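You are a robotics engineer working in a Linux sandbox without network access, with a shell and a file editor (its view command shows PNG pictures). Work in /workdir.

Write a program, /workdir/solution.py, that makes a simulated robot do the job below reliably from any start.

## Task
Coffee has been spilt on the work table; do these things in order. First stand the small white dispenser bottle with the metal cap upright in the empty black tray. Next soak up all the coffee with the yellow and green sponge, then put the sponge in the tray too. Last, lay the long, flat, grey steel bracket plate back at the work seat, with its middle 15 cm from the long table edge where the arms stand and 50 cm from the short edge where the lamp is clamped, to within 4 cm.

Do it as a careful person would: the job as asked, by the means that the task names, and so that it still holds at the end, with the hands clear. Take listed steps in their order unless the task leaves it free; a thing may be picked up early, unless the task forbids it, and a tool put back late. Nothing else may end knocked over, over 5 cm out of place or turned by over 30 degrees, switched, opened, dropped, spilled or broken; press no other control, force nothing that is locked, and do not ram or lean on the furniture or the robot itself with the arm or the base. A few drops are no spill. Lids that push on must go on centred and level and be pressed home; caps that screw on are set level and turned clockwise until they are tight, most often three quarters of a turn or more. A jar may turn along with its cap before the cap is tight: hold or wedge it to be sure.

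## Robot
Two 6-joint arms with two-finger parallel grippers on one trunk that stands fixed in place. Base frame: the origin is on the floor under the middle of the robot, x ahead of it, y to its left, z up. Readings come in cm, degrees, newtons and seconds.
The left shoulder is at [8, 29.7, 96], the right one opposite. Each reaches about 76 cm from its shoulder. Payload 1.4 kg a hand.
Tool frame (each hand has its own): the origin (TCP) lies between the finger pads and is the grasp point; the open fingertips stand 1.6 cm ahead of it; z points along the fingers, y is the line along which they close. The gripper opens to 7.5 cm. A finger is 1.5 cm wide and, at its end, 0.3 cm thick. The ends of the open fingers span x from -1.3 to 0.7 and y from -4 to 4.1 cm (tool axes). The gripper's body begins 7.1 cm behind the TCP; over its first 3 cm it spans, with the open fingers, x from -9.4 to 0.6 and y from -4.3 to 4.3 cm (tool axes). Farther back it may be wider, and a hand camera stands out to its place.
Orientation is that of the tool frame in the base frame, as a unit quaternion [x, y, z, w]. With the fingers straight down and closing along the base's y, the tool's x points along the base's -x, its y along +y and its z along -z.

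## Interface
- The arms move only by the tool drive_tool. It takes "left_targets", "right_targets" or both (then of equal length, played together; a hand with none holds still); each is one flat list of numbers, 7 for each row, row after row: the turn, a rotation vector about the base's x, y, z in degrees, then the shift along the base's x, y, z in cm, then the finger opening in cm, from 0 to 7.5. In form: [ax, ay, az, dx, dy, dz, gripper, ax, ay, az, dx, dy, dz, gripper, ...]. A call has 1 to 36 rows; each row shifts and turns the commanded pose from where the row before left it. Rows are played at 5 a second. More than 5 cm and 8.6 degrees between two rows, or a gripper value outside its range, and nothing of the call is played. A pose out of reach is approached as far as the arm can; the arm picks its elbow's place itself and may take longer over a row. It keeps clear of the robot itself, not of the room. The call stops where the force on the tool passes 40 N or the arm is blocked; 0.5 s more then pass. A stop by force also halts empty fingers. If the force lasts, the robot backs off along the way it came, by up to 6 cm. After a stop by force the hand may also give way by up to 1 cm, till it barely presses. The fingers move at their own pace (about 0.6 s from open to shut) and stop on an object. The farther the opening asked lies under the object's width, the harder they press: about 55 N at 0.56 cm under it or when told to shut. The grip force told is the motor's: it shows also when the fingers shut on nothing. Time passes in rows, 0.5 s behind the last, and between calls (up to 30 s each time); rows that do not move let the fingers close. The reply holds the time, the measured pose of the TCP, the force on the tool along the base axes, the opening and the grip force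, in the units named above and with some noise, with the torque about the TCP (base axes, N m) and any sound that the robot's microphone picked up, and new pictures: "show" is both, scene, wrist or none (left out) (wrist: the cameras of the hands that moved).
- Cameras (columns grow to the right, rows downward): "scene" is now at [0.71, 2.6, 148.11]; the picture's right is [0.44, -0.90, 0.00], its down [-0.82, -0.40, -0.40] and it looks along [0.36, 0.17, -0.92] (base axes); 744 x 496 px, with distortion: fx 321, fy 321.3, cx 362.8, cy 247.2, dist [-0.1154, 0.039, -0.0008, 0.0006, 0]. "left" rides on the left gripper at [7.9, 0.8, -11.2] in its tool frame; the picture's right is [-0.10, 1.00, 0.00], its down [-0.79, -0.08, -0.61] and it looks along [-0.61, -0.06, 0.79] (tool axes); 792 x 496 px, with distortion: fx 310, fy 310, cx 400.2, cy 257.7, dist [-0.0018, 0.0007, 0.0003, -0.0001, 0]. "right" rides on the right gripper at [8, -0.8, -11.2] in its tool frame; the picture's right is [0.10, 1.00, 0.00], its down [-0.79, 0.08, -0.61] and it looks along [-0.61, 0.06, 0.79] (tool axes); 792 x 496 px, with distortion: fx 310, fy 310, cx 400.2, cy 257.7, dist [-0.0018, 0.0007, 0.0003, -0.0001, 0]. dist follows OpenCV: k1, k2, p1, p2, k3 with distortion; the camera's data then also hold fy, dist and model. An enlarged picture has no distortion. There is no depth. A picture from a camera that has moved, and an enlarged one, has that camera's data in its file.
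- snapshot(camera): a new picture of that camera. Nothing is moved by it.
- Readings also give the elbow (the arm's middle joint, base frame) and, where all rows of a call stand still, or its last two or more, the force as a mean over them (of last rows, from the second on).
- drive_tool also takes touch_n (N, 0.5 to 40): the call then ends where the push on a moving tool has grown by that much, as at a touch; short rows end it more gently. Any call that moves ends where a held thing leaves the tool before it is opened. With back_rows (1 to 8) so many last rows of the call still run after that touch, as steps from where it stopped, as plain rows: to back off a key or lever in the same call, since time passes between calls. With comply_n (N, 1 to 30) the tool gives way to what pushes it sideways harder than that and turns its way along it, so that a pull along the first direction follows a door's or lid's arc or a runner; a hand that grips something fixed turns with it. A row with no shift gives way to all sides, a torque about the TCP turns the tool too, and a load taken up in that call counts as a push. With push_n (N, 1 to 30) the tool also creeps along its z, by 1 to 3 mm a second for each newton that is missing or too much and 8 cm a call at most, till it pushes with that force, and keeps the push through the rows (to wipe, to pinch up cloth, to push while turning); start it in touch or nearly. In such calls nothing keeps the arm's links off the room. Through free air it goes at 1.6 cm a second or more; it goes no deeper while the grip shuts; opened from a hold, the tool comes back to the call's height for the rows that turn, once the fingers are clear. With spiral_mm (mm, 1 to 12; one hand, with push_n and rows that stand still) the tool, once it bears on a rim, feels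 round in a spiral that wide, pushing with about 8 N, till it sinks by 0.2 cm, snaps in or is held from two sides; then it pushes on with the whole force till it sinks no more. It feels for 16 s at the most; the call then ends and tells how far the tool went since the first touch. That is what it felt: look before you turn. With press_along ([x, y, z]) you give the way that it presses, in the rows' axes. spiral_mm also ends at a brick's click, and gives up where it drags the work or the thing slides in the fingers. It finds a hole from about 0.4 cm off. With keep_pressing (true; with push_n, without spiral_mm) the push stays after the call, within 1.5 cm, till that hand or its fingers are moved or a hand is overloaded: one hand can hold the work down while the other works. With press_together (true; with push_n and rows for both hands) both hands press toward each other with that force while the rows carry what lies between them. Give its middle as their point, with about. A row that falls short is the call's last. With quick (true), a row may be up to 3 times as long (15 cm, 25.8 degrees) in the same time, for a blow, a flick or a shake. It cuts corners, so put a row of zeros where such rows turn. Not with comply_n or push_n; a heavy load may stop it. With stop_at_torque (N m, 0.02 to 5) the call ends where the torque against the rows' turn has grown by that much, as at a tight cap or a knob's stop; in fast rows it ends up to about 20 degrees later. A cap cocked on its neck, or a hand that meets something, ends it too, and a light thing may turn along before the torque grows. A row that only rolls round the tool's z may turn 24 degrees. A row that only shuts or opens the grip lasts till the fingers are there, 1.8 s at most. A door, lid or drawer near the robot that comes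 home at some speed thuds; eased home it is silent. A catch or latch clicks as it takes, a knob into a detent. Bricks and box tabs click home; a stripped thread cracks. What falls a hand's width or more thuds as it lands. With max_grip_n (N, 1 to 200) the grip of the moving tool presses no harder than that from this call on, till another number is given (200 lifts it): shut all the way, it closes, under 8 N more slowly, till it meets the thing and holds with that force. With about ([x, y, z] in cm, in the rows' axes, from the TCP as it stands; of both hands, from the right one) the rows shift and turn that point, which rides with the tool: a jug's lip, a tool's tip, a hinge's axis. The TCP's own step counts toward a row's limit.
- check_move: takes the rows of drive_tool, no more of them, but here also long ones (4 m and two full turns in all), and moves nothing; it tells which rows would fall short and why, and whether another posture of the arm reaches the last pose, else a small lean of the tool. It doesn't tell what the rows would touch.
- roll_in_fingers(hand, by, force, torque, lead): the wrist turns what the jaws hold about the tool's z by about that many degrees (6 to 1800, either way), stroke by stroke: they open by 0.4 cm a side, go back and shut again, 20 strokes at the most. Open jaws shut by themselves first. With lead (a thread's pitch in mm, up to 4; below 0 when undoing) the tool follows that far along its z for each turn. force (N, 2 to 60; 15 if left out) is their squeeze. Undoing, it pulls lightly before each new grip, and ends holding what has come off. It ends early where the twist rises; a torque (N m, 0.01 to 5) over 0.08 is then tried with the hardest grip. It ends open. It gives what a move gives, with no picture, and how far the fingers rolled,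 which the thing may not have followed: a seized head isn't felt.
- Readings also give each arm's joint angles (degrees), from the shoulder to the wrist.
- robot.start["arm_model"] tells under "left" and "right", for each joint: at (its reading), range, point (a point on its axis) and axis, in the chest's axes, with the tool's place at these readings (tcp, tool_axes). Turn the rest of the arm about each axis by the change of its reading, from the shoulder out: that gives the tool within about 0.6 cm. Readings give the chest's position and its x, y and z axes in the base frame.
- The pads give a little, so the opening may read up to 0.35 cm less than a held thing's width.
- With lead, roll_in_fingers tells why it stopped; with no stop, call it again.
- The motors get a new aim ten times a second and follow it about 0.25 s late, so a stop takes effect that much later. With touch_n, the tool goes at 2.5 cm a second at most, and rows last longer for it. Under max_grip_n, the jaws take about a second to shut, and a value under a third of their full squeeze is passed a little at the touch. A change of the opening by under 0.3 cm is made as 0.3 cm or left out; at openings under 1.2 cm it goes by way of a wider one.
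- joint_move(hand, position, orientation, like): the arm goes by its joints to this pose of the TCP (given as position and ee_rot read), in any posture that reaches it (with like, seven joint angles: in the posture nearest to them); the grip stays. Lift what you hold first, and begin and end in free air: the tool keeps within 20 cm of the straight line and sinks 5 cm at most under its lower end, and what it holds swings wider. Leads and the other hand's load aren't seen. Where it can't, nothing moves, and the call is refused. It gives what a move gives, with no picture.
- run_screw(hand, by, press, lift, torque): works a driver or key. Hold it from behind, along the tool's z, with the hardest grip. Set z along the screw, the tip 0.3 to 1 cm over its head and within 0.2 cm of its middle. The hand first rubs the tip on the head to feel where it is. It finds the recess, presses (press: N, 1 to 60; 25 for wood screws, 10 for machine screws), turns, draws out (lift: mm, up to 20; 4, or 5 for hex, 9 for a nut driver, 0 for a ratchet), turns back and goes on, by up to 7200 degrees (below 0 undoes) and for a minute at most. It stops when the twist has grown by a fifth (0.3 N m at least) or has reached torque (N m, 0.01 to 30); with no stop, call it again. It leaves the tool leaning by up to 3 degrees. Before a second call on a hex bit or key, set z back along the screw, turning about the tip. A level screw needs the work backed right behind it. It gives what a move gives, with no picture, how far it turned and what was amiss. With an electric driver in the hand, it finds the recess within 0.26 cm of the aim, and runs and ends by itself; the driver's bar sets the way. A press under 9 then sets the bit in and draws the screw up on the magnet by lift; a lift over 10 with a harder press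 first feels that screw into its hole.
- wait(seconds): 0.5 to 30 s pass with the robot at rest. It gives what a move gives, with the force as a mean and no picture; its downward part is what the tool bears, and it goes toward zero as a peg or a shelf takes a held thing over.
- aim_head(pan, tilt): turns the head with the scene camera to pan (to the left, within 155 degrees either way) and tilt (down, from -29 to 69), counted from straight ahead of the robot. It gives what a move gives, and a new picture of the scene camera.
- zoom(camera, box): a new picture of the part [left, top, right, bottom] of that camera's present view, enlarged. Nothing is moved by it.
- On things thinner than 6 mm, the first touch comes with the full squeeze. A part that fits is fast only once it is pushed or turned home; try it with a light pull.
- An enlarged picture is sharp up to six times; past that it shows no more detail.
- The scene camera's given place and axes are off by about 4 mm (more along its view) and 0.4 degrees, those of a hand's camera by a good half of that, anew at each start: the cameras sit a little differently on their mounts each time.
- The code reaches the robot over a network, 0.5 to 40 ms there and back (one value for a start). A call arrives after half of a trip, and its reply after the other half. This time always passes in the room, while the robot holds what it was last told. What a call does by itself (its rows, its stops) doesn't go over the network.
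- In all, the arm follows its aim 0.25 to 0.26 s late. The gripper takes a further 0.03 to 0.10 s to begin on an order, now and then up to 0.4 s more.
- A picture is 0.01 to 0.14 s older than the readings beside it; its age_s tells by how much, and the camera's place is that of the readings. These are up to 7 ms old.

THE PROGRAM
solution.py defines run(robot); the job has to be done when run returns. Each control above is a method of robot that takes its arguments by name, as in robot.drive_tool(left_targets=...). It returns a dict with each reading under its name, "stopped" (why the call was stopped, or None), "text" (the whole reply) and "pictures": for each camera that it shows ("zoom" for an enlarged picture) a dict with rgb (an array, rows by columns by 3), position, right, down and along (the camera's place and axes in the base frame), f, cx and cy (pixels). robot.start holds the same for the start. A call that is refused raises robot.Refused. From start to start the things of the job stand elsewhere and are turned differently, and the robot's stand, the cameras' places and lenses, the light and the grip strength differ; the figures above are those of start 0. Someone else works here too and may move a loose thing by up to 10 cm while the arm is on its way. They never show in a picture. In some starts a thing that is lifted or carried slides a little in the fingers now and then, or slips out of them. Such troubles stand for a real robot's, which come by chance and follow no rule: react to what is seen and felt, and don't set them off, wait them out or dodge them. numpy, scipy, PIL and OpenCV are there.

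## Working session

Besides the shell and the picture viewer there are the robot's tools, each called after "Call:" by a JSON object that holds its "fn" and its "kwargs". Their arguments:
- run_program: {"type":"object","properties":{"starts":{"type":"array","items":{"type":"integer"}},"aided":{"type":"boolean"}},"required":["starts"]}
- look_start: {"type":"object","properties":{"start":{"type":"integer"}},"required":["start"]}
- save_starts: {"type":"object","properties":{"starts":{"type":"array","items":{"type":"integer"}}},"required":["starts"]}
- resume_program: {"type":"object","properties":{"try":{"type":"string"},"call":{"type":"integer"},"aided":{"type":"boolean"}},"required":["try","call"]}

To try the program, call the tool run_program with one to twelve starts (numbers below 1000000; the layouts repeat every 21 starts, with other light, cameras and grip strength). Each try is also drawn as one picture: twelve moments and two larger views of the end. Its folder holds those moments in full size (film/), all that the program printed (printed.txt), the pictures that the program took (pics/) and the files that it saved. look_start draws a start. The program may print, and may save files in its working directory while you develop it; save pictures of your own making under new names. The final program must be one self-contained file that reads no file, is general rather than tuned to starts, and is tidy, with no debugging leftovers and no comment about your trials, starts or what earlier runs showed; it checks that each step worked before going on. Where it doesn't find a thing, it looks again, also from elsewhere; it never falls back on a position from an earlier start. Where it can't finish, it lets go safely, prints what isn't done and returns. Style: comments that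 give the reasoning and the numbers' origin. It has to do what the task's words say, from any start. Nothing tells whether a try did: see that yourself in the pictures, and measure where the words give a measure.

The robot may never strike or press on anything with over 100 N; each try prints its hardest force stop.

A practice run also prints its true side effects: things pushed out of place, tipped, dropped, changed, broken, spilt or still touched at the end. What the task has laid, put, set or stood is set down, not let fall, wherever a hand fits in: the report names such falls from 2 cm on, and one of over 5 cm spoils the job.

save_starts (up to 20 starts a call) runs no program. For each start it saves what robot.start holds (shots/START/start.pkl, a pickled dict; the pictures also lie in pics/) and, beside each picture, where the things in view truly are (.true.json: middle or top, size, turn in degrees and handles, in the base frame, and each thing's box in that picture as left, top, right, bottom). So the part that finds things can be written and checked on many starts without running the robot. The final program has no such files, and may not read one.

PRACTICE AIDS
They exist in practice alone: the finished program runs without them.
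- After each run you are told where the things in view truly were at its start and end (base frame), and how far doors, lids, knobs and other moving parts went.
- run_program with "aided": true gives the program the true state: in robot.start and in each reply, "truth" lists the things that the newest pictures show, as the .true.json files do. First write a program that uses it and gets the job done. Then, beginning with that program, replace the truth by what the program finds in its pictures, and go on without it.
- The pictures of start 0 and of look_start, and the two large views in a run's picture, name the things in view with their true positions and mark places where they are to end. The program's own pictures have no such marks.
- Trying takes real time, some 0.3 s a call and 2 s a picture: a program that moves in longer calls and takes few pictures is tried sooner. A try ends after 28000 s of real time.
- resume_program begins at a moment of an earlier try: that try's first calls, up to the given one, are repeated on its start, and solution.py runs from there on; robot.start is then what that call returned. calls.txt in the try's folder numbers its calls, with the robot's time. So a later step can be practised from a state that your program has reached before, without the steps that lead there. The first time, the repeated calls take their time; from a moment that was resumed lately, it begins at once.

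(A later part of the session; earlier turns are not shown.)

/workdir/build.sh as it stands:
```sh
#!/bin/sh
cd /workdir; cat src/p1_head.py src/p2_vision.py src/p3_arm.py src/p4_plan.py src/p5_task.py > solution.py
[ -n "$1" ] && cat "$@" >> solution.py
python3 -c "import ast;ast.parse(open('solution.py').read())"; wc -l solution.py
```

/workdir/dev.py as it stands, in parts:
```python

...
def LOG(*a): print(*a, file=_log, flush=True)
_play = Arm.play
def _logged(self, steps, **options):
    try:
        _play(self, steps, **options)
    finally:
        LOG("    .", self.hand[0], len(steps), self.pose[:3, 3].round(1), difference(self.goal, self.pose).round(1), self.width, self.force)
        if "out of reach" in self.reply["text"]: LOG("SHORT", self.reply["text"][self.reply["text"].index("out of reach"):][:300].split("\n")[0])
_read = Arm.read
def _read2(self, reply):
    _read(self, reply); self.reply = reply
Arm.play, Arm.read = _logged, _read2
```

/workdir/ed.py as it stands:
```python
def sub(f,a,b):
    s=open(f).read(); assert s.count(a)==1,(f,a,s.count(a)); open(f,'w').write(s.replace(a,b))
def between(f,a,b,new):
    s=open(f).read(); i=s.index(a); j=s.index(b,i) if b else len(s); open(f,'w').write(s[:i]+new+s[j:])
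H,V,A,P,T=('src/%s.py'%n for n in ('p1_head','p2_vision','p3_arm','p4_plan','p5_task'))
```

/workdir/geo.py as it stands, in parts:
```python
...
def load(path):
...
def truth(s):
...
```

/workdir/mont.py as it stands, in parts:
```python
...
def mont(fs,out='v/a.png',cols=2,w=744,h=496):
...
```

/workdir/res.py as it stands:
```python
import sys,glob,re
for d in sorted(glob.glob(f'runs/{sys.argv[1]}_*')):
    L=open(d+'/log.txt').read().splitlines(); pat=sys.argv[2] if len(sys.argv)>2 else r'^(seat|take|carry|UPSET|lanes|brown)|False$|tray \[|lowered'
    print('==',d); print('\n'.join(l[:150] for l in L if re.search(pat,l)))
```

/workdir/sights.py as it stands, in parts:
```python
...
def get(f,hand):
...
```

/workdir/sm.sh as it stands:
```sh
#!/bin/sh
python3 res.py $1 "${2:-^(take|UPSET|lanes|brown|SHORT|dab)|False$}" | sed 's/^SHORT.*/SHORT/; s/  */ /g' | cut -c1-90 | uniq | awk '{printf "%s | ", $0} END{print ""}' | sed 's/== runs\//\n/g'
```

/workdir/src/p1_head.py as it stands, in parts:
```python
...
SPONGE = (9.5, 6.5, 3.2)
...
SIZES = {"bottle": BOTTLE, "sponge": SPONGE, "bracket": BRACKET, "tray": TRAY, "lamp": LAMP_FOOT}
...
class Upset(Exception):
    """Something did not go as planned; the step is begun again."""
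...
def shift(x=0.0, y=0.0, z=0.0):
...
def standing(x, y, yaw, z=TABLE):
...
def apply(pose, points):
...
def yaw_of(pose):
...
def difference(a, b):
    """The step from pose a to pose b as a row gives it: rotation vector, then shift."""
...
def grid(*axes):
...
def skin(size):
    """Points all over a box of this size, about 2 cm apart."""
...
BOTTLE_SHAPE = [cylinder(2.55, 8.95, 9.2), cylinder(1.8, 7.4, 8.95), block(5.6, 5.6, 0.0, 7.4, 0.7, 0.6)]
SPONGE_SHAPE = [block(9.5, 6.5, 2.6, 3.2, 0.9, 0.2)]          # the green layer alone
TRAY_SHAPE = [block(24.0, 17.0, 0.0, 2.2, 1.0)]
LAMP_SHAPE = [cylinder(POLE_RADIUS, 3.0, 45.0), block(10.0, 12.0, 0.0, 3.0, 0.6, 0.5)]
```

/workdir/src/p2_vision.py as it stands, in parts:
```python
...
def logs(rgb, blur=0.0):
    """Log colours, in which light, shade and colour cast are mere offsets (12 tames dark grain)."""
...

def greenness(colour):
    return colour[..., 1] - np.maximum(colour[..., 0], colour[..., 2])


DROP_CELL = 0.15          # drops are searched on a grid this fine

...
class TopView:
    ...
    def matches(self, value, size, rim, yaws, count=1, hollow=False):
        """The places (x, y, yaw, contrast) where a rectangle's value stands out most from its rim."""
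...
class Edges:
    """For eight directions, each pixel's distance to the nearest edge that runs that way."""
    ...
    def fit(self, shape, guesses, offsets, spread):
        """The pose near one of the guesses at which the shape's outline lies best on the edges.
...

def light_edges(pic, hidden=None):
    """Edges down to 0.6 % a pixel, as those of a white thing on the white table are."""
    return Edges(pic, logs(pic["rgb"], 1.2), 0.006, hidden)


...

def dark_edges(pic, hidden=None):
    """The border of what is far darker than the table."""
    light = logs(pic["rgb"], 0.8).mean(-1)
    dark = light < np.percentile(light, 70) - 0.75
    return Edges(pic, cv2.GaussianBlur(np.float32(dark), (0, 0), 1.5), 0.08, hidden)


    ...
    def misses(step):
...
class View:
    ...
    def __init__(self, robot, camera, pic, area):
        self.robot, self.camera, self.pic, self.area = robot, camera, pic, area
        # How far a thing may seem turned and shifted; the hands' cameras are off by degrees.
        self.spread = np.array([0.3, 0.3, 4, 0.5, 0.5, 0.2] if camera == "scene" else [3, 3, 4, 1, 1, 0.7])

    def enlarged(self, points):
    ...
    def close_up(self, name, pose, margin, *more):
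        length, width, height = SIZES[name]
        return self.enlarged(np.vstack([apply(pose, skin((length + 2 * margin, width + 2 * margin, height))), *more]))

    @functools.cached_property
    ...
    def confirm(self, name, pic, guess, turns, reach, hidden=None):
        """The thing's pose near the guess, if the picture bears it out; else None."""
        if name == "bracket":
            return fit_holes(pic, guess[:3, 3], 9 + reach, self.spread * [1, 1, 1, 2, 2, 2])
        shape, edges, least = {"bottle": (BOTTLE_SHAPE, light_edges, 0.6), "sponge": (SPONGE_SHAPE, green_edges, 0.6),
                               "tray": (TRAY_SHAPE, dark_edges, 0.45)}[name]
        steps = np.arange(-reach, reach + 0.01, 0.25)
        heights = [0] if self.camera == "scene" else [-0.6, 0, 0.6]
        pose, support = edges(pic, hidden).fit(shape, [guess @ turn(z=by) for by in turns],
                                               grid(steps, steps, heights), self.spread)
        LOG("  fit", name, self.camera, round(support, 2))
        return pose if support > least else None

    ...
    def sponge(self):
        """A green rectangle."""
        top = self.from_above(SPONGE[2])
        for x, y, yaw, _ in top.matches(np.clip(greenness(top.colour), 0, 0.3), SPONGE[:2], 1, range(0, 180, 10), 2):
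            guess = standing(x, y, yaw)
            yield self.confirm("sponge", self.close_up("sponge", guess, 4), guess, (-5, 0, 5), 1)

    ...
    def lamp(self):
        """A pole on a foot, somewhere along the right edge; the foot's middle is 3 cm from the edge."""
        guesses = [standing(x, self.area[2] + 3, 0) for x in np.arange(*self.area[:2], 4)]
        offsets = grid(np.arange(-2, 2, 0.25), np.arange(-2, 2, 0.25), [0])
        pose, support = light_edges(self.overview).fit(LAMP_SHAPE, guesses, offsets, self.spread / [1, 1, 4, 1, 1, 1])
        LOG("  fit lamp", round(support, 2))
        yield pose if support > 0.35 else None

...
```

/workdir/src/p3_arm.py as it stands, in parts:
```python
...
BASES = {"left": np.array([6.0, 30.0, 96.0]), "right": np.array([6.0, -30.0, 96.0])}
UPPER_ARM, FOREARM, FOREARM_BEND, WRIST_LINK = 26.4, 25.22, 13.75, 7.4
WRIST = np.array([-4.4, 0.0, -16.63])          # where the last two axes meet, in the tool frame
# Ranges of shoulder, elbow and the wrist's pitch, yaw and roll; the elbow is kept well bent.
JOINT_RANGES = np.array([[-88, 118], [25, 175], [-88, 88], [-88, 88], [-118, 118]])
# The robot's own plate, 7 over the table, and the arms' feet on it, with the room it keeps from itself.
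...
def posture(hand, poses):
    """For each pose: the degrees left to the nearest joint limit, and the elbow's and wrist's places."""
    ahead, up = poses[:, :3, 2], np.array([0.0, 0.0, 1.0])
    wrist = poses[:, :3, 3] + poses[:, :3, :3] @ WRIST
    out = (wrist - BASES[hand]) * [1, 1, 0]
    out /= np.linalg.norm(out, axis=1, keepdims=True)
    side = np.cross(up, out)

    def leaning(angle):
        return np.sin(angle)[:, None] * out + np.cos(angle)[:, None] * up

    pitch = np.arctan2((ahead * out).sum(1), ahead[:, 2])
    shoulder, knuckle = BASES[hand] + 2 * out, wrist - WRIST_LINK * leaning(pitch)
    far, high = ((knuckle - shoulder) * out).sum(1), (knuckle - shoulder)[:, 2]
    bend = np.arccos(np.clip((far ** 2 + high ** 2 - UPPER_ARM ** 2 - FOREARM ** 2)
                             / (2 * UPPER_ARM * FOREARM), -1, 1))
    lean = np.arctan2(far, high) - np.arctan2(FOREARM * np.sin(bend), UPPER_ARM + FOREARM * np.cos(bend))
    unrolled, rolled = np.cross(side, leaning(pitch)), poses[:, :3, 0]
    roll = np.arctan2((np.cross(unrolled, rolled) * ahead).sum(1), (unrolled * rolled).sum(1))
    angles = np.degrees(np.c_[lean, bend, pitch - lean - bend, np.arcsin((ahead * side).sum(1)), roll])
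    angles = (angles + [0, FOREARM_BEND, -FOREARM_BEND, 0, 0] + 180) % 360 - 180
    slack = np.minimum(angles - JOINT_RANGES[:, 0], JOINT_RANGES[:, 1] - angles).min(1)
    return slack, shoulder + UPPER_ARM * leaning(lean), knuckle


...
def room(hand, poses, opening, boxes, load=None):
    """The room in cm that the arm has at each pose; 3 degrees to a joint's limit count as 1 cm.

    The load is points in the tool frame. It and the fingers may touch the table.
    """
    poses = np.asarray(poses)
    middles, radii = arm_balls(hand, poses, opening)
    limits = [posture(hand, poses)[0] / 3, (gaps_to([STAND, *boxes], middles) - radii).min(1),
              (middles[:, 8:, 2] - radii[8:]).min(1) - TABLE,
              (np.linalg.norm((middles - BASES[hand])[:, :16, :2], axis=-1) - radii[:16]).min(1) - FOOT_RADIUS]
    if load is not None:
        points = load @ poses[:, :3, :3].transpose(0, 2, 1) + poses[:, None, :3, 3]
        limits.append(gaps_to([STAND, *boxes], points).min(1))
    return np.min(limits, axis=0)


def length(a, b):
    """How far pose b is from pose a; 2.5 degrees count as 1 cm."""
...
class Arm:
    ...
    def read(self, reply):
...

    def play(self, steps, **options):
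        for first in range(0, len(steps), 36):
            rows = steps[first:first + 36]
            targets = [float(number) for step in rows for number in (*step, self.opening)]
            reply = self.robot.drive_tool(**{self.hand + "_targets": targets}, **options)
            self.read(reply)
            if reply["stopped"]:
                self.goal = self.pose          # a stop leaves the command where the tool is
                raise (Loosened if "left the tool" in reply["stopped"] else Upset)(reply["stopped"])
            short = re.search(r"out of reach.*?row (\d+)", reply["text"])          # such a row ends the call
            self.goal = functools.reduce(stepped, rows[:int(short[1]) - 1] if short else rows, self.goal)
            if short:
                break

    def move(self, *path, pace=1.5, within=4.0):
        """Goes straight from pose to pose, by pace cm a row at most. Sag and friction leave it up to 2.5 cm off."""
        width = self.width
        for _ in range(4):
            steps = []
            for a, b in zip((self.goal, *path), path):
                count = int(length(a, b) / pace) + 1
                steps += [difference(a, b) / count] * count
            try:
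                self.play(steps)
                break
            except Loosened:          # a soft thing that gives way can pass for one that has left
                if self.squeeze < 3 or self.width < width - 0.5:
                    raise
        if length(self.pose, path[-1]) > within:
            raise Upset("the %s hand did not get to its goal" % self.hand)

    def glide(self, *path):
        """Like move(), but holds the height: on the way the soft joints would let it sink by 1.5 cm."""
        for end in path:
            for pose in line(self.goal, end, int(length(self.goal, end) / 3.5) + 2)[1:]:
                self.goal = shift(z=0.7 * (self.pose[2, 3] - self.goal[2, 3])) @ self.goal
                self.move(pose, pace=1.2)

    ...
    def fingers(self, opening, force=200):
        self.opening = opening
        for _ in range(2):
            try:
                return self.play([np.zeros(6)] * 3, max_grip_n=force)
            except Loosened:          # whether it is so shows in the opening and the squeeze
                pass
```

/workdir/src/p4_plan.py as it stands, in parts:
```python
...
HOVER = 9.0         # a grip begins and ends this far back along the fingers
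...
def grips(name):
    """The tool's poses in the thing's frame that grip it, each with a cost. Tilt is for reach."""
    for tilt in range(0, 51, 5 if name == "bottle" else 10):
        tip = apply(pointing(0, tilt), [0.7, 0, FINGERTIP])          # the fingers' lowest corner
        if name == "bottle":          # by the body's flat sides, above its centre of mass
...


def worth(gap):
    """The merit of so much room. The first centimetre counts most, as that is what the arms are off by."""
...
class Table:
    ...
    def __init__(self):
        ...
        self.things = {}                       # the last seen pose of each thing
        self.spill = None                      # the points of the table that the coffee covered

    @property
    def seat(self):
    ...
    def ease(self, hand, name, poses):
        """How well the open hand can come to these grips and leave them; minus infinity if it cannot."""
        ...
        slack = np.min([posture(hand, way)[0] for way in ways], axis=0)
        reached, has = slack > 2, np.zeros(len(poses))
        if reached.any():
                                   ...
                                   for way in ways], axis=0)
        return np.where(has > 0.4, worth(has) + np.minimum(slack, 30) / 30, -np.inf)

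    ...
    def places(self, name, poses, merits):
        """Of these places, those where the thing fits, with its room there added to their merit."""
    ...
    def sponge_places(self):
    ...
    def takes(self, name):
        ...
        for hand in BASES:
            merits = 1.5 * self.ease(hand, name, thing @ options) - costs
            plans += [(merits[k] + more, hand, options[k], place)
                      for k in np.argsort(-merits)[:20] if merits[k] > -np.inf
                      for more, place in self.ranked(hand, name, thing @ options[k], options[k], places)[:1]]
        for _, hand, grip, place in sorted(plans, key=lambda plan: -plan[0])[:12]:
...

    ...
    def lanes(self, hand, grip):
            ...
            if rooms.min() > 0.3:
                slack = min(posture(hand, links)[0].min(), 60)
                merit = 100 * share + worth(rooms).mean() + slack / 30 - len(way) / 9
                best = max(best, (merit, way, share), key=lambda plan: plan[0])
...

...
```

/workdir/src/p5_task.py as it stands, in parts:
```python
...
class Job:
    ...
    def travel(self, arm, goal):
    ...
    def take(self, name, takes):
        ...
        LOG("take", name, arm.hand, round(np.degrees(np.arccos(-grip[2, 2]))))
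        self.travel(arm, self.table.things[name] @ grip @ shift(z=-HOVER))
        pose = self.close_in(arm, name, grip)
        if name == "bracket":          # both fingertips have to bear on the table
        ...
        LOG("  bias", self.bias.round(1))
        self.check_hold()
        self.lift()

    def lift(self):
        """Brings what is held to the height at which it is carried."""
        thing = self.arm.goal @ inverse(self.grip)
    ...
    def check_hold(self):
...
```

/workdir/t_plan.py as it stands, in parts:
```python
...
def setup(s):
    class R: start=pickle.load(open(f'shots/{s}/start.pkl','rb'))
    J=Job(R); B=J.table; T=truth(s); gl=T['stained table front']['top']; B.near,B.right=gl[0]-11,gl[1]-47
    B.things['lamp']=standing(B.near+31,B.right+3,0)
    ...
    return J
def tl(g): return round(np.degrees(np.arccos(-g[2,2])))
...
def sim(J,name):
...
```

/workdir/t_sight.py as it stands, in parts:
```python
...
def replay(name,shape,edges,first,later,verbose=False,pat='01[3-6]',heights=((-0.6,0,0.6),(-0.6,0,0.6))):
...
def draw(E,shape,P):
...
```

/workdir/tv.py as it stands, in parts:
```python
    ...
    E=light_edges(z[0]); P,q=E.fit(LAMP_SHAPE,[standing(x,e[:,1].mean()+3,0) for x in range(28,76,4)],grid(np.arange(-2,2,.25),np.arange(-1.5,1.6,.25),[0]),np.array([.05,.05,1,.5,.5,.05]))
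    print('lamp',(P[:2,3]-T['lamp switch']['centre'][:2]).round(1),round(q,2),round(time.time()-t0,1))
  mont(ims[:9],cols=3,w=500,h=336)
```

```bash
cd /workdir && python3 - <<'E'
from ed import *
between(V,'def light_edges','def dark_edges','''def faint_edges(pic, hidden=None):
    """Edges down to 0.7 % a pixel, as those of a white thing on the white table are."""
    return Edges(pic, logs(pic["rgb"], 1.6), 0.007, hidden)


def strong_edges(pic, hidden=None):
    """Edges of 3 % a pixel in any colour; the rims of shadows are softer."""
    return Edges(pic, logs(pic["rgb"], 1.2), 0.03, hidden)


''')
sub(V,'''        # How far a thing may seem turned and shifted; the hands' cameras are off by degrees.
        self.spread = np.array([0.3, 0.3, 4, 0.5, 0.5, 0.2] if camera == "scene" else [3, 3, 4, 1, 1, 0.7])
''','''
    def spread(self, reach):
        """How far a thing may seem turned and shifted from a guess that is good to reach cm.

        A hand's camera is off by degrees, but nearly alike in pictures taken close together.
        """
        if self.camera == "scene":
            return np.array([0.3, 0.3, 4, 0.5, 0.5, 0.2])
        return np.array([1.2 * reach, 1.2 * reach, 4, 1, 1, 0.3 * reach])
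''')
sub(V,'''        length, width, height = SIZES[name]
        return self.enlarged(np.vstack([apply(pose, skin((length + 2 * margin, width + 2 * margin, height))), *more]))
''','''        box = skin(np.add(SIZES[name], [2 * margin, 2 * margin, 3])) - [0, 0, 1]
        return self.enlarged(np.vstack([apply(pose, box), *more]))
''')
sub(V,'self.spread * [1, 1, 1, 2, 2, 2])','self.spread(reach) * [1, 1, 1, 2, 2, 2])')
sub(V,'''        shape, edges, least = {"bottle": (BOTTLE_SHAPE, light_edges, 0.6), "sponge": (SPONGE_SHAPE, green_edges, 0.6),
                               "tray": (TRAY_SHAPE, dark_edges, 0.45)}[name]
''','''        shape, edges, least = {"bottle": (BOTTLE_SHAPE, faint_edges, 0.6),
                               "sponge": (SPONGE_SHAPE, strong_edges, 0.65),
                               "tray": (TRAY_SHAPE, dark_edges, 0.45)}[name]
''')
sub(V,'grid(steps, steps, heights), self.spread)','grid(steps, steps, heights), self.spread(reach))')
sub(V,'''        pose, support = light_edges(self.overview).fit(LAMP_SHAPE, guesses, offsets, self.spread / [1, 1, 4, 1, 1, 1])
''','''        spread = self.spread(2) / [1, 1, 4, 1, 1, 1]          # the foot is square to the edge
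        pose, support = faint_edges(self.overview).fit(LAMP_SHAPE, guesses, offsets, spread)
''')
sub(V,'''def greenness(colour):
    return colour[..., 1] - np.maximum(colour[..., 0], colour[..., 2])


''','')
sub(V,'''        for x, y, yaw, _ in top.matches(np.clip(greenness(top.colour), 0, 0.3), SPONGE[:2], 1, range(0, 180, 10), 2):
''','''        green = np.clip(top.colour[..., 1] - top.colour[..., ::2].max(-1), 0, 0.3)
        for x, y, yaw, _ in top.matches(green, SPONGE[:2], 1, range(0, 180, 10), 2):
''')

# ---- arm: reach margin in cm, rest after a short row, each leg tried again
sub(A,'''# Ranges of shoulder, elbow and the wrist's pitch, yaw and roll; the elbow is kept well bent.
JOINT_RANGES = np.array([[-88, 118], [25, 175], [-88, 88], [-88, 88], [-118, 118]])''','''# Ranges of shoulder, elbow and the wrist's pitch, yaw and roll.
JOINT_RANGES = np.array([[-88, 118], [2, 175], [-88, 88], [-88, 88], [-118, 118]])''')
sub(A,'''    """For each pose: the degrees left to the nearest joint limit, and the elbow's and wrist's places."""
''','''    """For each pose: the slack in cm, and the elbow's and wrist's places.

    The slack is what is left of the arm's reach, or to a joint's limit at 3 degrees for 1 cm.
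    """
''')
sub(A,'''    slack = np.minimum(angles - JOINT_RANGES[:, 0], JOINT_RANGES[:, 1] - angles).min(1)
''','''    slack = np.minimum(np.minimum(angles - JOINT_RANGES[:, 0], JOINT_RANGES[:, 1] - angles).min(1) / 3,
                       UPPER_ARM + FOREARM - np.hypot(far, high) - 0.3)
''')
sub(A,'''    """The room in cm that the arm has at each pose; 3 degrees to a joint's limit count as 1 cm.
''','''    """The room in cm that the arm has at each pose, to the boxes, the robot and its own limits.
''')
sub(A,'posture(hand, poses)[0] / 3,','posture(hand, poses)[0],')
sub(P,'reached, has = slack > 2, np.zeros','reached, has = slack > 0.6, np.zeros')
sub(P,'np.minimum(slack, 30) / 30','np.minimum(slack, 8) / 8')
sub(P,'slack = min(posture(hand, links)[0].min(), 60)','slack = min(posture(hand, links)[0].min(), 20)')
sub(P,'worth(rooms).mean() + slack / 30','worth(rooms).mean() + slack / 10')
sub(P,'range(0, 51, 5 if name == "bottle" else 10)','range(0, 61, 5 if name == "bottle" else 10)')
between(A,'    def play(self','    def glide','''    def play(self, steps, **options):
        """Plays the steps as rows; says whether all of them were within reach."""
        for first in range(0, len(steps), 36):
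            rows = steps[first:first + 36]
            targets = [float(number) for step in rows for number in (*step, self.opening)]
            reply = self.robot.drive_tool(**{self.hand + "_targets": targets}, **options)
            self.read(reply)
            if reply["stopped"]:
                self.goal = self.pose          # a stop leaves the command where the tool is
                raise (Loosened if "left the tool" in reply["stopped"] else Upset)(reply["stopped"])
            short = re.search(r"out of reach.*?row (\\d+)", reply["text"])
            self.goal = functools.reduce(stepped, rows[:int(short[1]) - 1] if short else rows, self.goal)
            if short:          # such a row ends the call while the arm is still moving
                self.read(self.robot.wait(seconds=0.5))
                return False
        return True

    def move(self, *path, pace=1.5, within=4.0):
        """Goes straight from pose to pose, by pace cm a row at most. Sag and friction leave it up to 2.5 cm off."""
        width = self.width
        for end in path:
            for _ in range(4):
                count = int(length(self.goal, end) / pace) + 1
                try:
                    if self.play([difference(self.goal, end) / count] * count):
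                        break
                except Loosened:          # a soft thing that gives way can pass for one that has left
                    if self.squeeze < 3 or self.width < width - 0.5:
                        raise
            if length(self.pose, end) > within:
                raise Upset("the %s hand did not get to its goal" % self.hand)

''')
sub(A,'''                return self.play([np.zeros(6)] * 3, max_grip_n=force)
''','''                self.play([np.zeros(6)] * 3, max_grip_n=force)
                return
''')
# ---- planner: another grip after one that went wrong
sub(P,'''        self.spill = None                      # the points of the table that the coffee covered
''','''        self.spill = None                      # the points of the table that the coffee covered
        self.misses = []                       # the tool's poses of grips that did not come off
''')
sub(P,'''            merits = 1.5 * self.ease(hand, name, thing @ options) - costs
''','''            merits = 1.5 * self.ease(hand, name, thing @ options) - costs
            for miss in self.misses:          # rather try another way than the same again
                merits -= [max(2 - length(miss, pose) / 4, 0) for pose in thing @ options]
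''')
sub(T,'''        self.travel(arm, self.table.things[name] @ grip @ shift(z=-HOVER))
''','''        self.table.misses.append(self.table.things[name] @ grip)          # until it has come off
        self.travel(arm, self.table.things[name] @ grip @ shift(z=-HOVER))
''')
sub(T,'''        self.check_hold()
        self.lift()

    def lift''','''        self.check_hold()
        self.table.misses.pop()
        self.lift()

    def lift''')
sub('dev.py','        _play(self, steps, **options)\n','        return _play(self, steps, **options)\n')
sub('dev.py','''        if "out of reach" in self.reply["text"]: LOG("SHORT", self.reply["text"][self.reply["text"].index("out of reach"):][:300].split("\\n")[0])
''','')
sub('dev.py','self.reply = reply\n','''self.reply = reply
    if "out of reach" in reply.get("text", ""): LOG("SHORT", reply["text"][reply["text"].index("out of reach"):][:300].split("\\n")[0])
''')
E
python3 - <<'E'
import pickle
st=pickle.load(open('/workdir/shots/0/start.pkl','rb'))
print([ (j['at'],j['range']) for j in st['arm_model']['left']['joints']] if 'joints' in st['arm_model']['left'] else st['arm_model']['left'])
E
./build.sh; python3 - <<'E'
import os; os.chdir('/workdir')
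from t_sight import *
replay('bottle',S.BOTTLE_SHAPE,S.faint_edges,[3,3,4,1,1,.75],[1.2,1.2,4,1,1,.3])
import glob
from geo import truth
for s in (0,2,3,5,6,7,8,9,10,11,12,13):
    T=truth(s); z=load(sorted(glob.glob(f'runs/008_start{s}/pics/*_zoom.png'))[0]); r=T['stained table front']['top'][1]-47
    P,q=S.faint_edges(z).fit(S.LAMP_SHAPE,[S.standing(x,r+3,0) for x in np.arange(15,78,4)],S.grid(np.arange(-2,2,.25),np.arange(-2,2,.25),[0]),np.array([.3,.3,1,.5,.5,.2]))
    print(s,round(q,2),(P[:2,3]-T['lamp switch']['centre'][:2]).round(1),end=';')
E
timeout 500 python3 t_plan.py
```

```text
{'at': [9.28, 4.08, 0.0, 96.37, 79.38, 89.56, 9.36], 'range': [[-148.0, 173.0], [-88.0, 118.0], [0.0, 0.0], [2.0, 175.0], [-88.0, 88.0], [2.0, 178.0], [-118.0, 118.0]], 'point': [[6.0, 30.0, -4.09], [7.97, 29.68, 0.0], [7.97, 29.68, 0.0], [9.83, 29.37, 26.33], [34.68, 25.31, 27.79], [38.6, 24.68, 20.4], [34.71, 25.28, 16.86]], 'axis': [[0.0, 0.0, -1.0], [0.1612, 0.9869, 0.0], [0.0, 0.0, 0.0], [0.1612, 0.9869, 0.0], [0.1612, 0.9869, 0.0], [0.9869, -0.1612, 0.0029], [-0.0016, 0.0081, 1.0]], 'slides': [False, False, False, False, False, False, False], 'tcp': [30.33, 25.17, 3.75], 'tool_axes': [[-1.0, -0.0015, -0.0016], [-0.0015, 1.0, -0.0081], [0.0016, -0.0081, -1.0]]}
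1377 solution.py
first [[1.75 1.72 2.32 0.63 0.86 0.68]
 [3.57 2.03 3.38 1.08 1.12 0.91]
 [3.86 2.86 5.41 1.16 1.34 1.34]]
later [[0.23 0.22 0.71 0.13 0.13 0.08]
 [0.66 0.79 3.95 0.64 0.3  0.54]
 [2.47 1.99 9.96 2.13 0.48 1.27]]
support [0.37 0.68 0.76 0.83]
0 0.62 [ 2.3 -3.1];2 0.62 [ 2.9 -2.7];3 0.6 [ 1.9 -2.5];5 0.63 [ 2.5 -2.2];6 0.61 [ 2.6 -2.5];7 0.56 [-29.4  -1.6];8 0.69 [ 2.8 -3.3];9 0.67 [ 2.5 -2. ];10 0.57 [ 3.  -3.4];11 0.63 [ 3.5 -3.2];12 0.63 [ 3.1 -3.9];13 0.67 [ 3. -4.];0 bot l50 2.8/2.1/2.4 111 4s|W24,1.00 spo l20 7.2/2.5/2.5 1111 9s|bra l30 4.3/4.3/4.2 131 2s|
1 bot l45 3.5/3.2/2.4 111 4s|W22,1.00 spo l30 3.2/3.0/2.4 1311 7s|bra l10 3.0/3.7/3.9 111 0s|
2 bot r45 1.5/3.2/2.4 313 3s|W24,1.00 spo l30 3.3/3.0/2.5 1111 10s|bra r20 3.1/3.4/8.3 333 2s|
3 bot r30 1.9/2.2/2.4 333 5s|W21,1.00 spo l20 7.2/2.5/2.5 1111 9s|bra l10 2.7/3.8/6.2 111 0s|
4 bot r40 4.0/4.0/2.4 313 4s|W18,0.97 spo l30 5.0/1.6/2.9 1311 9s|bra l20 5.2/1.7/3.5 111 0s|
5 bot r35 2.6/3.9/2.4 313 5s|W21,1.00 spo l30 5.0/1.6/2.9 1111 11s|bra r0 3.0/2.6/6.2 333 1s|
6 bot r40 3.7/2.3/2.4 313 5s|W27,1.00 spo l30 4.1/5.0/4.1 1111 4s|spo r30 3.9/1.6/2.9 333 3s|bra r0 6.8/3.6/9.8 313 1s|
7 bot r25 2.4/2.2/2.4 333 3s|W18,0.93 spo l30 5.0/2.9/1.8 1111 9s|bra r0 3.8/5.1/7.7 313 1s|
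8 bot r40 5.3/2.3/2.4 313 5s|W18,1.00 spo l0 7.1/2.5/2.0 1331 11s|bra l20 4.5/2.2/3.5 111 0s|
9 bot l45 3.6/2.4/2.4 111 5s|W19,1.00 spo l30 5.0/3.0/2.4 1111 9s|bra l0 5.3/3.8/5.8 111 0s|
10 bot r40 1.5/4.0/2.4 313 4s|W22,1.00 spo l20 4.7/1.6/2.9 1311 9s|bra l30 4.3/4.3/3.6 131 2s|
11 bot r45 3.8/3.3/1.2 313 3s|sponge FAIL Failed('no take') | bra r30 4.3/4.3/3.5 333 2s|
12 bot r45 1.5/2.4/2.4 313 4s|W27,1.00 spo l30 5.0/1.6/2.9 1111 9s|bra l0 1.8/7.6/7.0 111 0s|
13 bot l40 3.8/4.0/2.4 111 4s|W20,0.99 spo l30 2.9/3.0/2.4 1311 7s|bra l0 3.7/2.9/3.6 111 0s|
14 bot r50 2.8/1.8/1.8 313 3s|W27,1.00 spo l30 5.0/1.4/2.9 1111 8s|bra r0 4.9/1.6/14.2 313 1s|
15 bot l40 3.1/4.0/2.4 111 5s|W18,0.90 spo l0 8.3/1.5/2.9 1311 10s|bra l30 3.7/2.7/2.5 111 0s|
16 bot r35 4.1/2.3/2.4 313 5s|W21,1.00 spo l20 3.6/2.2/1.8 1111 8s|bra r0 4.4/2.6/9.5 313 1s|
17 bot r45 4.1/2.5/1.8 313 4s|W21,1.00 spo l0 8.3/1.2/2.9 1111 10s|bra l0 5.0/3.4/5.9 111 0s|
18 bot l35 4.2/3.9/2.4 111 7s|W20,0.85 spo l10 7.9/1.6/2.9 1311 15s|bra l0 3.0/2.2/2.9 111 0s|
19 bot r45 1.3/2.4/2.4 313 3s|W27,1.00 spo l30 5.0/1.6/2.9 1111 7s|bra l30 4.3/4.3/6.1 111 0s|
20 bot r50 2.5/2.1/2.4 313 3s|W18,1.00 spo l0 8.3/6.5/8.3 1111 9s|spo l0 6.5/6.5/8.3 111 0s|spo l0 6.5/6.5/8.3 111 0s|bra r10 7.9/4.0/3.3 313 1s|bra l40 1.2/0.6/1.1 111 2s|
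```

```bash
cd /workdir && python3 - <<'E'
from t_plan import *
np.set_printoptions(suppress=True,linewidth=200,precision=1)
for s in (11,20):
    J=setup(s); B=J.table
    print(s,B.near,B.right,{k:(v[:2,3].round(1).tolist(),round(yaw_of(v))) for k,v in B.things.items()})
    print(sim(J,'bottle'), B.things['bottle'][:2,3])
    th=B.things['sponge']; poses,merits=map(np.array,zip(*B.sponge_places()))
    for hand in BASES:
        for g,c in grips('sponge'):
            sl=posture(hand,np.array([th@g]))[0][0]; e=B.ease(hand,'sponge',np.array([th@g]))[0]
            ee=B.ease(hand,'sponge',poses@g); ps=posture(hand,poses@g)[0]
            if sl>-1 or ps.max()>-1: print('  ',hand,tl(g),round(yaw_of(g)),'take slack',sl.round(1),'ease',e.round(1),'| put slack',ps.max().round(1),'ease',ee.max().round(1))
E
```

```text
11 24.0 -35.0 {'lamp': ([55.0, -32.0], 0), 'bottle': ([62.9, -16.0], -73), 'tray': ([57.8, 12.1], 76), 'bracket': ([47.6, -7.9], 16), 'sponge': ([62.0, 34.2], -63)}
bot r45 3.8/3.3/1.2 313 4s| [53.9  6.9]
   left 0 180 take slack -4.9 ease -inf | put slack 1.9 ease -inf
   left 0 0 take slack -1.6 ease -inf | put slack 1.9 ease -inf
   left 10 180 take slack -3.2 ease -inf | put slack 0.9 ease -inf
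   left 10 0 take slack -3.1 ease -inf | put slack 0.9 ease -inf
   left 20 180 take slack -1.6 ease -inf | put slack 2.5 ease 1.0
   left 20 0 take slack -4.8 ease -inf | put slack 2.5 ease 1.0
   left 30 180 take slack -0.3 ease -inf | put slack 6.7 ease 1.2
   left 30 0 take slack -6.8 ease -inf | put slack 6.7 ease 1.2
   left 40 180 take slack 0.9 ease -inf | put slack 10.7 ease 2.2
   left 40 0 take slack -8.9 ease -inf | put slack 10.7 ease 2.2
   left 50 180 take slack 1.9 ease -inf | put slack 14.3 ease -0.3
   left 50 0 take slack -11.2 ease -inf | put slack 14.3 ease -0.3
   left 60 180 take slack 2.7 ease -inf | put slack 16.8 ease -inf
   left 60 0 take slack -13.6 ease -inf | put slack 16.8 ease -inf
   right 50 180 take slack -39.8 ease -inf | put slack -0.3 ease -inf
   right 50 0 take slack -26.4 ease -inf | put slack -0.3 ease -inf
   right 60 180 take slack -42.0 ease -inf | put slack 2.6 ease -inf
   right 60 0 take slack -25.1 ease -inf | put slack 2.6 ease -inf
20 24.0 -30.0 {'lamp': ([55.0, -27.0], 0), 'bottle': ([66.3, -8.3], -18), 'tray': ([61.1, 13.9], 1), 'bracket': ([35.3, -12.6], -142), 'sponge': ([39.7, 33.5], -65)}
bot r50 2.5/2.1/2.4 313 3s| [55.1 11.3]
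   left 0 180 take slack 17.4 ease 3.5 | put slack -3.1 ease -inf
   left 0 0 take slack 5.6 ease 3.2 | put slack -3.1 ease -inf
   left 10 180 take slack 16.4 ease 3.5 | put slack -5.3 ease -inf
   left 10 0 take slack 3.8 ease 2.6 | put slack -5.3 ease -inf
   left 20 180 take slack 15.0 ease 3.5 | put slack -2.1 ease -inf
   left 20 0 take slack 1.9 ease -inf | put slack -2.1 ease -inf
   left 30 180 take slack 13.6 ease 3.5 | put slack 1.7 ease -inf
   left 30 0 take slack -0.3 ease -inf | put slack 1.7 ease -inf
   left 40 180 take slack 12.0 ease 2.9 | put slack 5.7 ease -inf
   left 40 0 take slack -2.8 ease -inf | put slack 5.7 ease -inf
   left 50 180 take slack 10.2 ease -inf | put slack 9.3 ease -1.1
   left 50 0 take slack -5.7 ease -inf | put slack 9.3 ease -1.1
   left 60 180 take slack 7.7 ease -inf | put slack 12.2 ease -inf
   left 60 0 take slack -9.0 ease -inf | put slack 12.2 ease -inf
   right 60 180 take slack -32.3 ease -inf | put slack -0.5 ease -inf
   right 60 0 take slack -7.1 ease -inf | put slack -0.5 ease -inf
```

```bash
cd /workdir && python3 - <<'E'
from t_sight import *
import glob
from geo import truth
ims=[]
for d in sorted(glob.glob('runs/008_*')+glob.glob('runs/016_*')):
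    s=int(d.split('start')[1]); T=truth(s%21); z=load(sorted(glob.glob(d+'/pics/*_zoom.png'))[0]); r=T['stained table front']['top'][1]-47
    x0=T['lamp switch']['centre'][0]+2.4; o=[]
    for blur,least in ((1.2,.006),(1.6,.007),(1,.012)):
        E=S.Edges(z,S.logs(z['rgb'],blur),least)
        xs=np.arange(15,78,4)
        R=[E.fit(S.LAMP_SHAPE,[S.standing(x,r+3.5,0) for x in sel],S.grid(np.arange(-2,2,.25),np.arange(-2,2,.25),[0]),np.array([.3,.3,1,.5,.5,.2])) for sel in (xs[abs(xs-x0)<5],xs[abs(xs-x0)>=6])]
        o.append([round(q,2) for _,q in R])
        if s==7 and blur==1.6: ims=[draw(E,S.LAMP_SHAPE,R[0][0]),draw(E,S.LAMP_SHAPE,R[1][0])]
    print(s,np.array(o).tolist())
mont(ims,cols=2,w=744,h=500)
E
```

```text
0 [[0.6299999952316284, 0.49000000953674316], [0.6200000047683716, 0.4399999976158142], [0.6499999761581421, 0.550000011920929]]
10 [[0.6200000047683716, 0.5199999809265137], [0.5699999928474426, 0.5], [0.6399999856948853, 0.5600000023841858]]
11 [[0.6700000166893005, 0.49000000953674316], [0.6299999952316284, 0.49000000953674316], [0.6899999976158142, 0.49000000953674316]]
12 [[0.699999988079071, 0.5], [0.6299999952316284, 0.5], [0.699999988079071, 0.5099999904632568]]
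13 [[0.7300000190734863, 0.5199999809265137], [0.6700000166893005, 0.49000000953674316], [0.75, 0.5600000023841858]]
2 [[0.6600000262260437, 0.5099999904632568], [0.6200000047683716, 0.5], [0.6800000071525574, 0.5400000214576721]]
3 [[0.6100000143051147, 0.46000000834465027], [0.6000000238418579, 0.46000000834465027], [0.6200000047683716, 0.46000000834465027]]
5 [[0.699999988079071, 0.5199999809265137], [0.6299999952316284, 0.5], [0.7099999785423279, 0.5299999713897705]]
6 [[0.6800000071525574, 0.550000011920929], [0.6100000143051147, 0.5400000214576721], [0.699999988079071, 0.5299999713897705]]
7 [[0.5699999928474426, 0.5600000023841858], [0.5, 0.5600000023841858], [0.5899999737739563, 0.5600000023841858]]
8 [[0.7400000095367432, 0.550000011920929], [0.6899999976158142, 0.5099999904632568], [0.75, 0.6000000238418579]]
9 [[0.699999988079071, 0.5099999904632568], [0.6700000166893005, 0.5], [0.7200000286102295, 0.47999998927116394]]
48 [[0.6700000166893005, 0.550000011920929], [0.6100000143051147, 0.550000011920929], [0.7099999785423279, 0.5099999904632568]]
52 [[0.5899999737739563, 0.28999999165534973], [0.5299999713897705, 0.28999999165534973], [0.6100000143051147, 0.3100000023841858]]
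53 [[0.699999988079071, 0.8299999833106995], [0.6299999952316284, 0.8299999833106995], [0.7099999785423279, 0.8399999737739563]]
54 [[0.6499999761581421, 0.6399999856948853], [0.5699999928474426, 0.6299999952316284], [0.6800000071525574, 0.6700000166893005]]
56 [[0.6399999856948853, 0.6399999856948853], [0.5899999737739563, 0.6600000262260437], [0.6700000166893005, 0.6399999856948853]]
62 [[0.7300000190734863, 0.3700000047683716], [0.6399999856948853, 0.36000001430511475], [0.75, 0.38999998569488525]]
```

View /workdir/v/a.png

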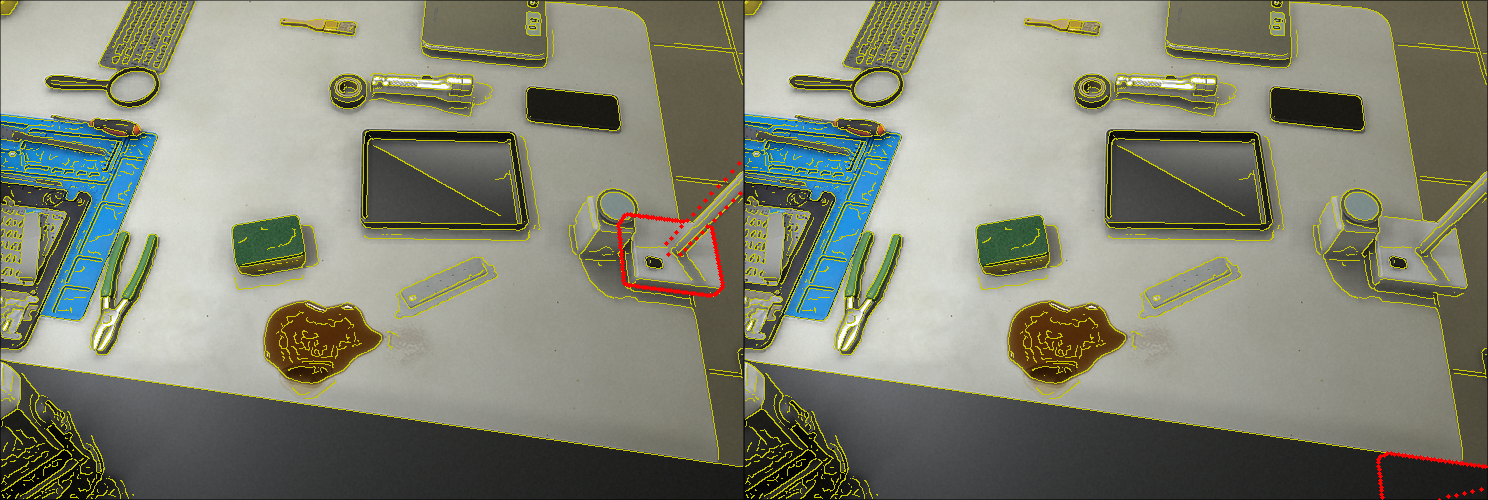

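```bash
cd /workdir && python3 - <<'E'
import glob,re,numpy as np
for d in sorted(glob.glob('runs/01*')):
    try: L=open(d+'/log.txt').read().splitlines()
    except: continue
    last={};taken=set()
    for l in L:
        m=re.match(r'found (\w+) \[(.*)\] (-?\d+)',l)
        if l.startswith('carry'): last.pop(l.split()[1],None)
        if m:
            p=np.array(list(map(float,m[2].split()))[:2]+[float(m[3])])
            if m[1] in last and np.hypot(*(p-last[m[1]])[:2])>2: print(d,m[1],last[m[1]],p)
            last[m[1]]=p
E
```

```text
runs/011_start18 sponge [ 49.5  36.3 149. ] [ 50.8  39.  159. ]
runs/011_start18 sponge [ 50.8  39.  159. ] [47.2 36.9 73. ]
runs/011_start18 sponge [47.2 37.  73. ] [37.2 42.2 -1. ]
runs/011_start18 sponge [37.1 42.2 -3. ] [47.1 36.3 73. ]
runs/013_start4 bottle [ 53.6 -14.8  42. ] [ 45.7 -11.6  41. ]
runs/014_start18 tray [52.1 15.  12. ] [54.1 17.3  1. ]
runs/014_start18 bottle [57.6 18.4 13. ] [59.6 19.5  2. ]
runs/014_start7 bottle [ 46.6 -25.9   6. ] [ 51.2 -22.8   8. ]
runs/016_start52 bottle [ 47.9 -22.6  15. ] [ 57.1 -21.7  16. ]
runs/016_start52 bottle [50.3  5.6 72. ] [48.3  4.4 73. ]
runs/016_start54 bottle [ 56.6 -21.   67. ] [ 51.3 -19.4  67. ]
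```

```bash
cd /workdir && ./sm.sh 016 '^(take|UPSET|SHORT|carry)'; grep -A32 'take sponge' runs/016_start53/log.txt | cut -c1-150 | head -40;  grep -A12 'carry sponge' runs/016_start62/log.txt | tail -22| cut -c1-150
```

```text
016_start48 | take bottle right 35 | carry bottle [ 58.8 -14.5 75.4] 88 | take sponge left 40 | carry sponge [44.8 16. 75. ] -90 | carry sponge [38.8 4. 75. ] -90 | take sponge right 30 | UPSET the sponge is no longer where it was | take sponge right 30 | UPSET the sponge is no longer where it was | take sponge right 30 | UPSET the sponge is no longer where it was | take sponge right 30 | UPSET the sponge is no longer where it was | take sponge right 30 | UPSET the sponge is no longer where it was | take sponge right 30 | UPSET the sponge is no longer where it was | take sponge right 30 | UPSET the sponge is no longer where it was | 
016_start52 | take bottle right 30 | UPSET the bottle is no longer where it was | take bottle right 25 | carry bottle [49.6 5.5 75.4] 75 | take sponge left 10 | carry sponge [38. 32.9 75. ] -90 | carry sponge [52.8 16.4 75.4] -15 | take bracket left 20 | carry bracket [35. 14.9 75. ] -90 | 
016_start53 | take bottle right 45 | carry bottle [54.6 6.7 75.4] -14 | take sponge left 40 | carry sponge [43.1 33.4 75. ] -150 | carry sponge [59.6 16.8 75.4] 166 | take bracket right 30 | carry bracket [40.1 15.4 75. ] 40 | 
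016_start54 | take bottle right 30 | UPSET the bottle is no longer where it was | take bottle right 30 | carry bottle [54.4 -2.3 75.4] 87 | take sponge left 30 | carry sponge [44.6 27. 75. ] 120 | carry sponge [57.3 6.5 75.4] 133 | take bracket left 0 | carry bracket [35.6 15. 75. ] 0 | 
016_start56 | take bottle right 50 | carry bottle [60.2 8.2 75.4] 5 | take sponge left 30 | carry sponge [44. 21.7 75. ] -90 | carry sponge [61.6 19.4 75.4] 5 | take bracket right 0 | carry bracket [35. 15.7 75. ] 120 | 
016_start62 | take bottle right 50 | SHORT | UPSET the right hand did not get to its goal | take bottle right 50 | SHORT | UPSET the right hand did not get to its goal | take bottle right 50 | SHORT | UPSET the bottle is no longer where it was | take bottle right 50 | SHORT | UPSET the bottle is no longer where it was | take bottle right 50 | SHORT | UPSET the right hand did not get to its goal | take bottle right 50 | SHORT | UPSET the right hand did not get to its goal | take bottle right 50 | SHORT | carry bottle [55.3 11.1 75.4] 106 | take sponge left 30 | carry sponge [48.4 32.6 75. ] 120 | carry sponge [64.2 16.3 75.4] -179 | take bracket right 30 | carry bracket [39.4 20.6 75. ] -130 | 
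take sponge left 40
    . l 16 [59.5 39.7 84.6] [0.6 0.  0.5 0.  0.3 0.4] 7.5 [-13.7, -4.8, -0.6]
    . l 1 [59.6 39.7 84.7] [0.6 0.1 0.4 0.  0.3 0.4] 7.5 [-7.2, -2.6, 0.7]
  fit sponge left 0.96
  sight None [ 1.2  0.3 -2.2 -0.2 -0.7 -0.9]
  off 9.0 -0.74
    . l 3 [60.2 37.8 83.1] [-0.1 -0.9  0.3  0.2  0.1  0.8] 7.5 [-9.0, -3.0, -0.3]
    . l 2 [59.9 37.7 82. ] [-0.   0.3  0.1 -0.   0.  -0.2] 7.5 [-1.0, -1.2, 1.1]
  fit sponge left 0.86
  sight None [ 0.1 -0.2  0.   0.  -0.1  0.1]
  off 7.4 0.02
    . l 4 [60.8 35.9 80. ] [-0.1  0.  -0.5  0.1  0.  -0. ] 7.5 [-7.6, -2.2, 1.2]
  fit sponge left 0.79
  sight None [ 3.   1.7 -0.7 -0.1  0.2 -0.2]
  off 4.4 -0.06
    . l 2 [61.  35.1 78.5] [-0.1  0.3 -0.2 -0.1  0.  -0.4] 7.5 [-15.9, -3.5, 0.9]
    . l 1 [61.1 35.  78.2] [-0.1  0.4 -0.2 -0.1 -0.  -0.6] 7.5 [-5.2, -0.2, -0.4]
    . l 1 [61.2 35.1 78.8] [-0.1  0.1  0.2  0.   0.  -0. ] 7.5 [6.5, 1.9, -0.4]
  fit sponge left 0.78
  sight -0.18 [-1.3 -1.   0.3  0.3 -0.   0.3]
  off 3.0 0.2
    . l 3 [62.3 33.7 77.6] [ 0.7 -0.4  0.2  0.2  0.2  0.9] 7.5 [-9.6, -2.4, 1.7]
    . l 2 [62.2 33.5 76.6] [ 0.3 -0.1  0.2  0.1 -0.  -0.1] 7.5 [-6.6, -1.2, 1.2]
  fit sponge left 0.73
  sight None [ 0.2 -1.2  3.7  1.1 -1.6 -0.8]
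  off 0.0 0.23
  at [-0.15 -1.06  3.49  0.97 -1.56 -0.66]
    . l 3 [62.3 33.4 76.5] [-0.  -0.4 -0.   0.2 -0.1 -0.2] 4.15 [-1.0, 0.0, 2.0]
  bias [0. 0.]
    . l 6 [61.7 33.2 78.8] [-0.4  1.8 -0.1 -0.5 -0.3 -1.9] 4.14 [6.9, 1.7, -1.8]
    . l 3 [62.3 33.5 81.1] [ 0.  -0.5  0.2  0.1 -0.   0.4] 4.14 [-1.6, 0.2, -0.1]
lanes 24 1.0 -135
    . l 3 [60.8 33.4 80.8] [-0.2 -0.5 -0.5  0.2 -0.1  0.2] 4.14 [9.1, 2.5, -1.5]
    . l 3 [42.  17.8 81.5] [ 0.3 -0.3 -0.3  0.3  0.2  0.2] 4.12 [4.8, -0.8, -1.5]
    . l 3 [40.9 20.7 81.4] [ 0.4 -0.5 -0.2  0.4  0.1  0.2] 4.12 [2.7, 0.0, -2.2]
    . l 3 [41.8 23.9 81.6] [ 0.5 -0.8  0.   0.3  0.3  0.3] 4.12 [-3.0, -0.2, -1.3]
    . l 3 [42.8 26.7 81.6] [ 0.5 -1.  -0.2  0.3 -0.   0.3] 4.12 [-4.1, -0.3, -0.2]
    . l 3 [44.8 28.8 81.4] [ 0.6 -1.5 -0.3  0.4  0.1  0.1] 4.12 [-6.1, -1.2, 0.8]
    . l 3 [46.8 30.8 81.3] [ 0.6 -1.5 -0.2  0.4  0.   0.1] 4.12 [-4.9, -0.6, -0.2]
    . l 3 [48.6 32.8 81.3] [ 0.6 -1.6 -0.3  0.3 -0.   0. ] 4.12 [-8.3, -2.5, 0.2]
tint [0.05 0.16 0.26 0.3 ]
brown 0 []
carry sponge [64.2 16.3 75.4] -179
    . l 3 [50.4 31.  81.2] [ 0.7 -1.  -0.   0.2  0.2 -0.1] 4.12 [-4.3, 0.2, -0.2]
    . l 3 [52.3 28.9 81.4] [ 0.7 -0.7 -0.1  0.1  0.3  0. ] 4.12 [-3.5, -0.1, 2.2]
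    . l 3 [54.3 26.9 81.4] [ 1.1 -0.2 -0.1  0.1  0.3 -0. ] 4.12 [-10.1, 0.5, 1.3]
    . l 3 [56.3 24.9 81.5] [ 1.1 -0.4 -0.1  0.2  0.4  0. ] 4.12 [-7.1, 0.9, 0.5]
    . l 3 [58.6 22.9 81.7] [ 1.  -0.9 -0.1  0.4  0.4  0.2] 4.12 [-6.6, 0.5, 0.3]
    . l 3 [60.6 20.9 81.5] [ 1.  -0.5 -0.2  0.5  0.5 -0. ] 4.12 [-10.4, 1.6, 0.0]
    . l 3 [62.5 18.8 81.7] [ 1.3 -0.4  0.1  0.5  0.5  0.1] 4.12 [-14.3, 3.2, 0.0]
    . l 3 [64.6 16.8 81.6] [ 1.  -0.2  0.   0.6  0.4 -0. ] 4.12 [-10.4, 3.0, -0.8]
  fit tray scene 0.68
  tray [ 0.2  0.2 -0.1 -0.3 -0.2 -0.2]
    . l 4 [64.2 16.8 78.7] [ 1.2  0.8 -0.   0.2  0.4 -0.6] 4.12 [0.5, 0.8, -0.1]
    . l 2 [63.9 16.6 78.6] [ 0.7  0.4  0.1 -0.1  0.3 -0.7] 4.12 [14.8, -4.3, -3.2]
```

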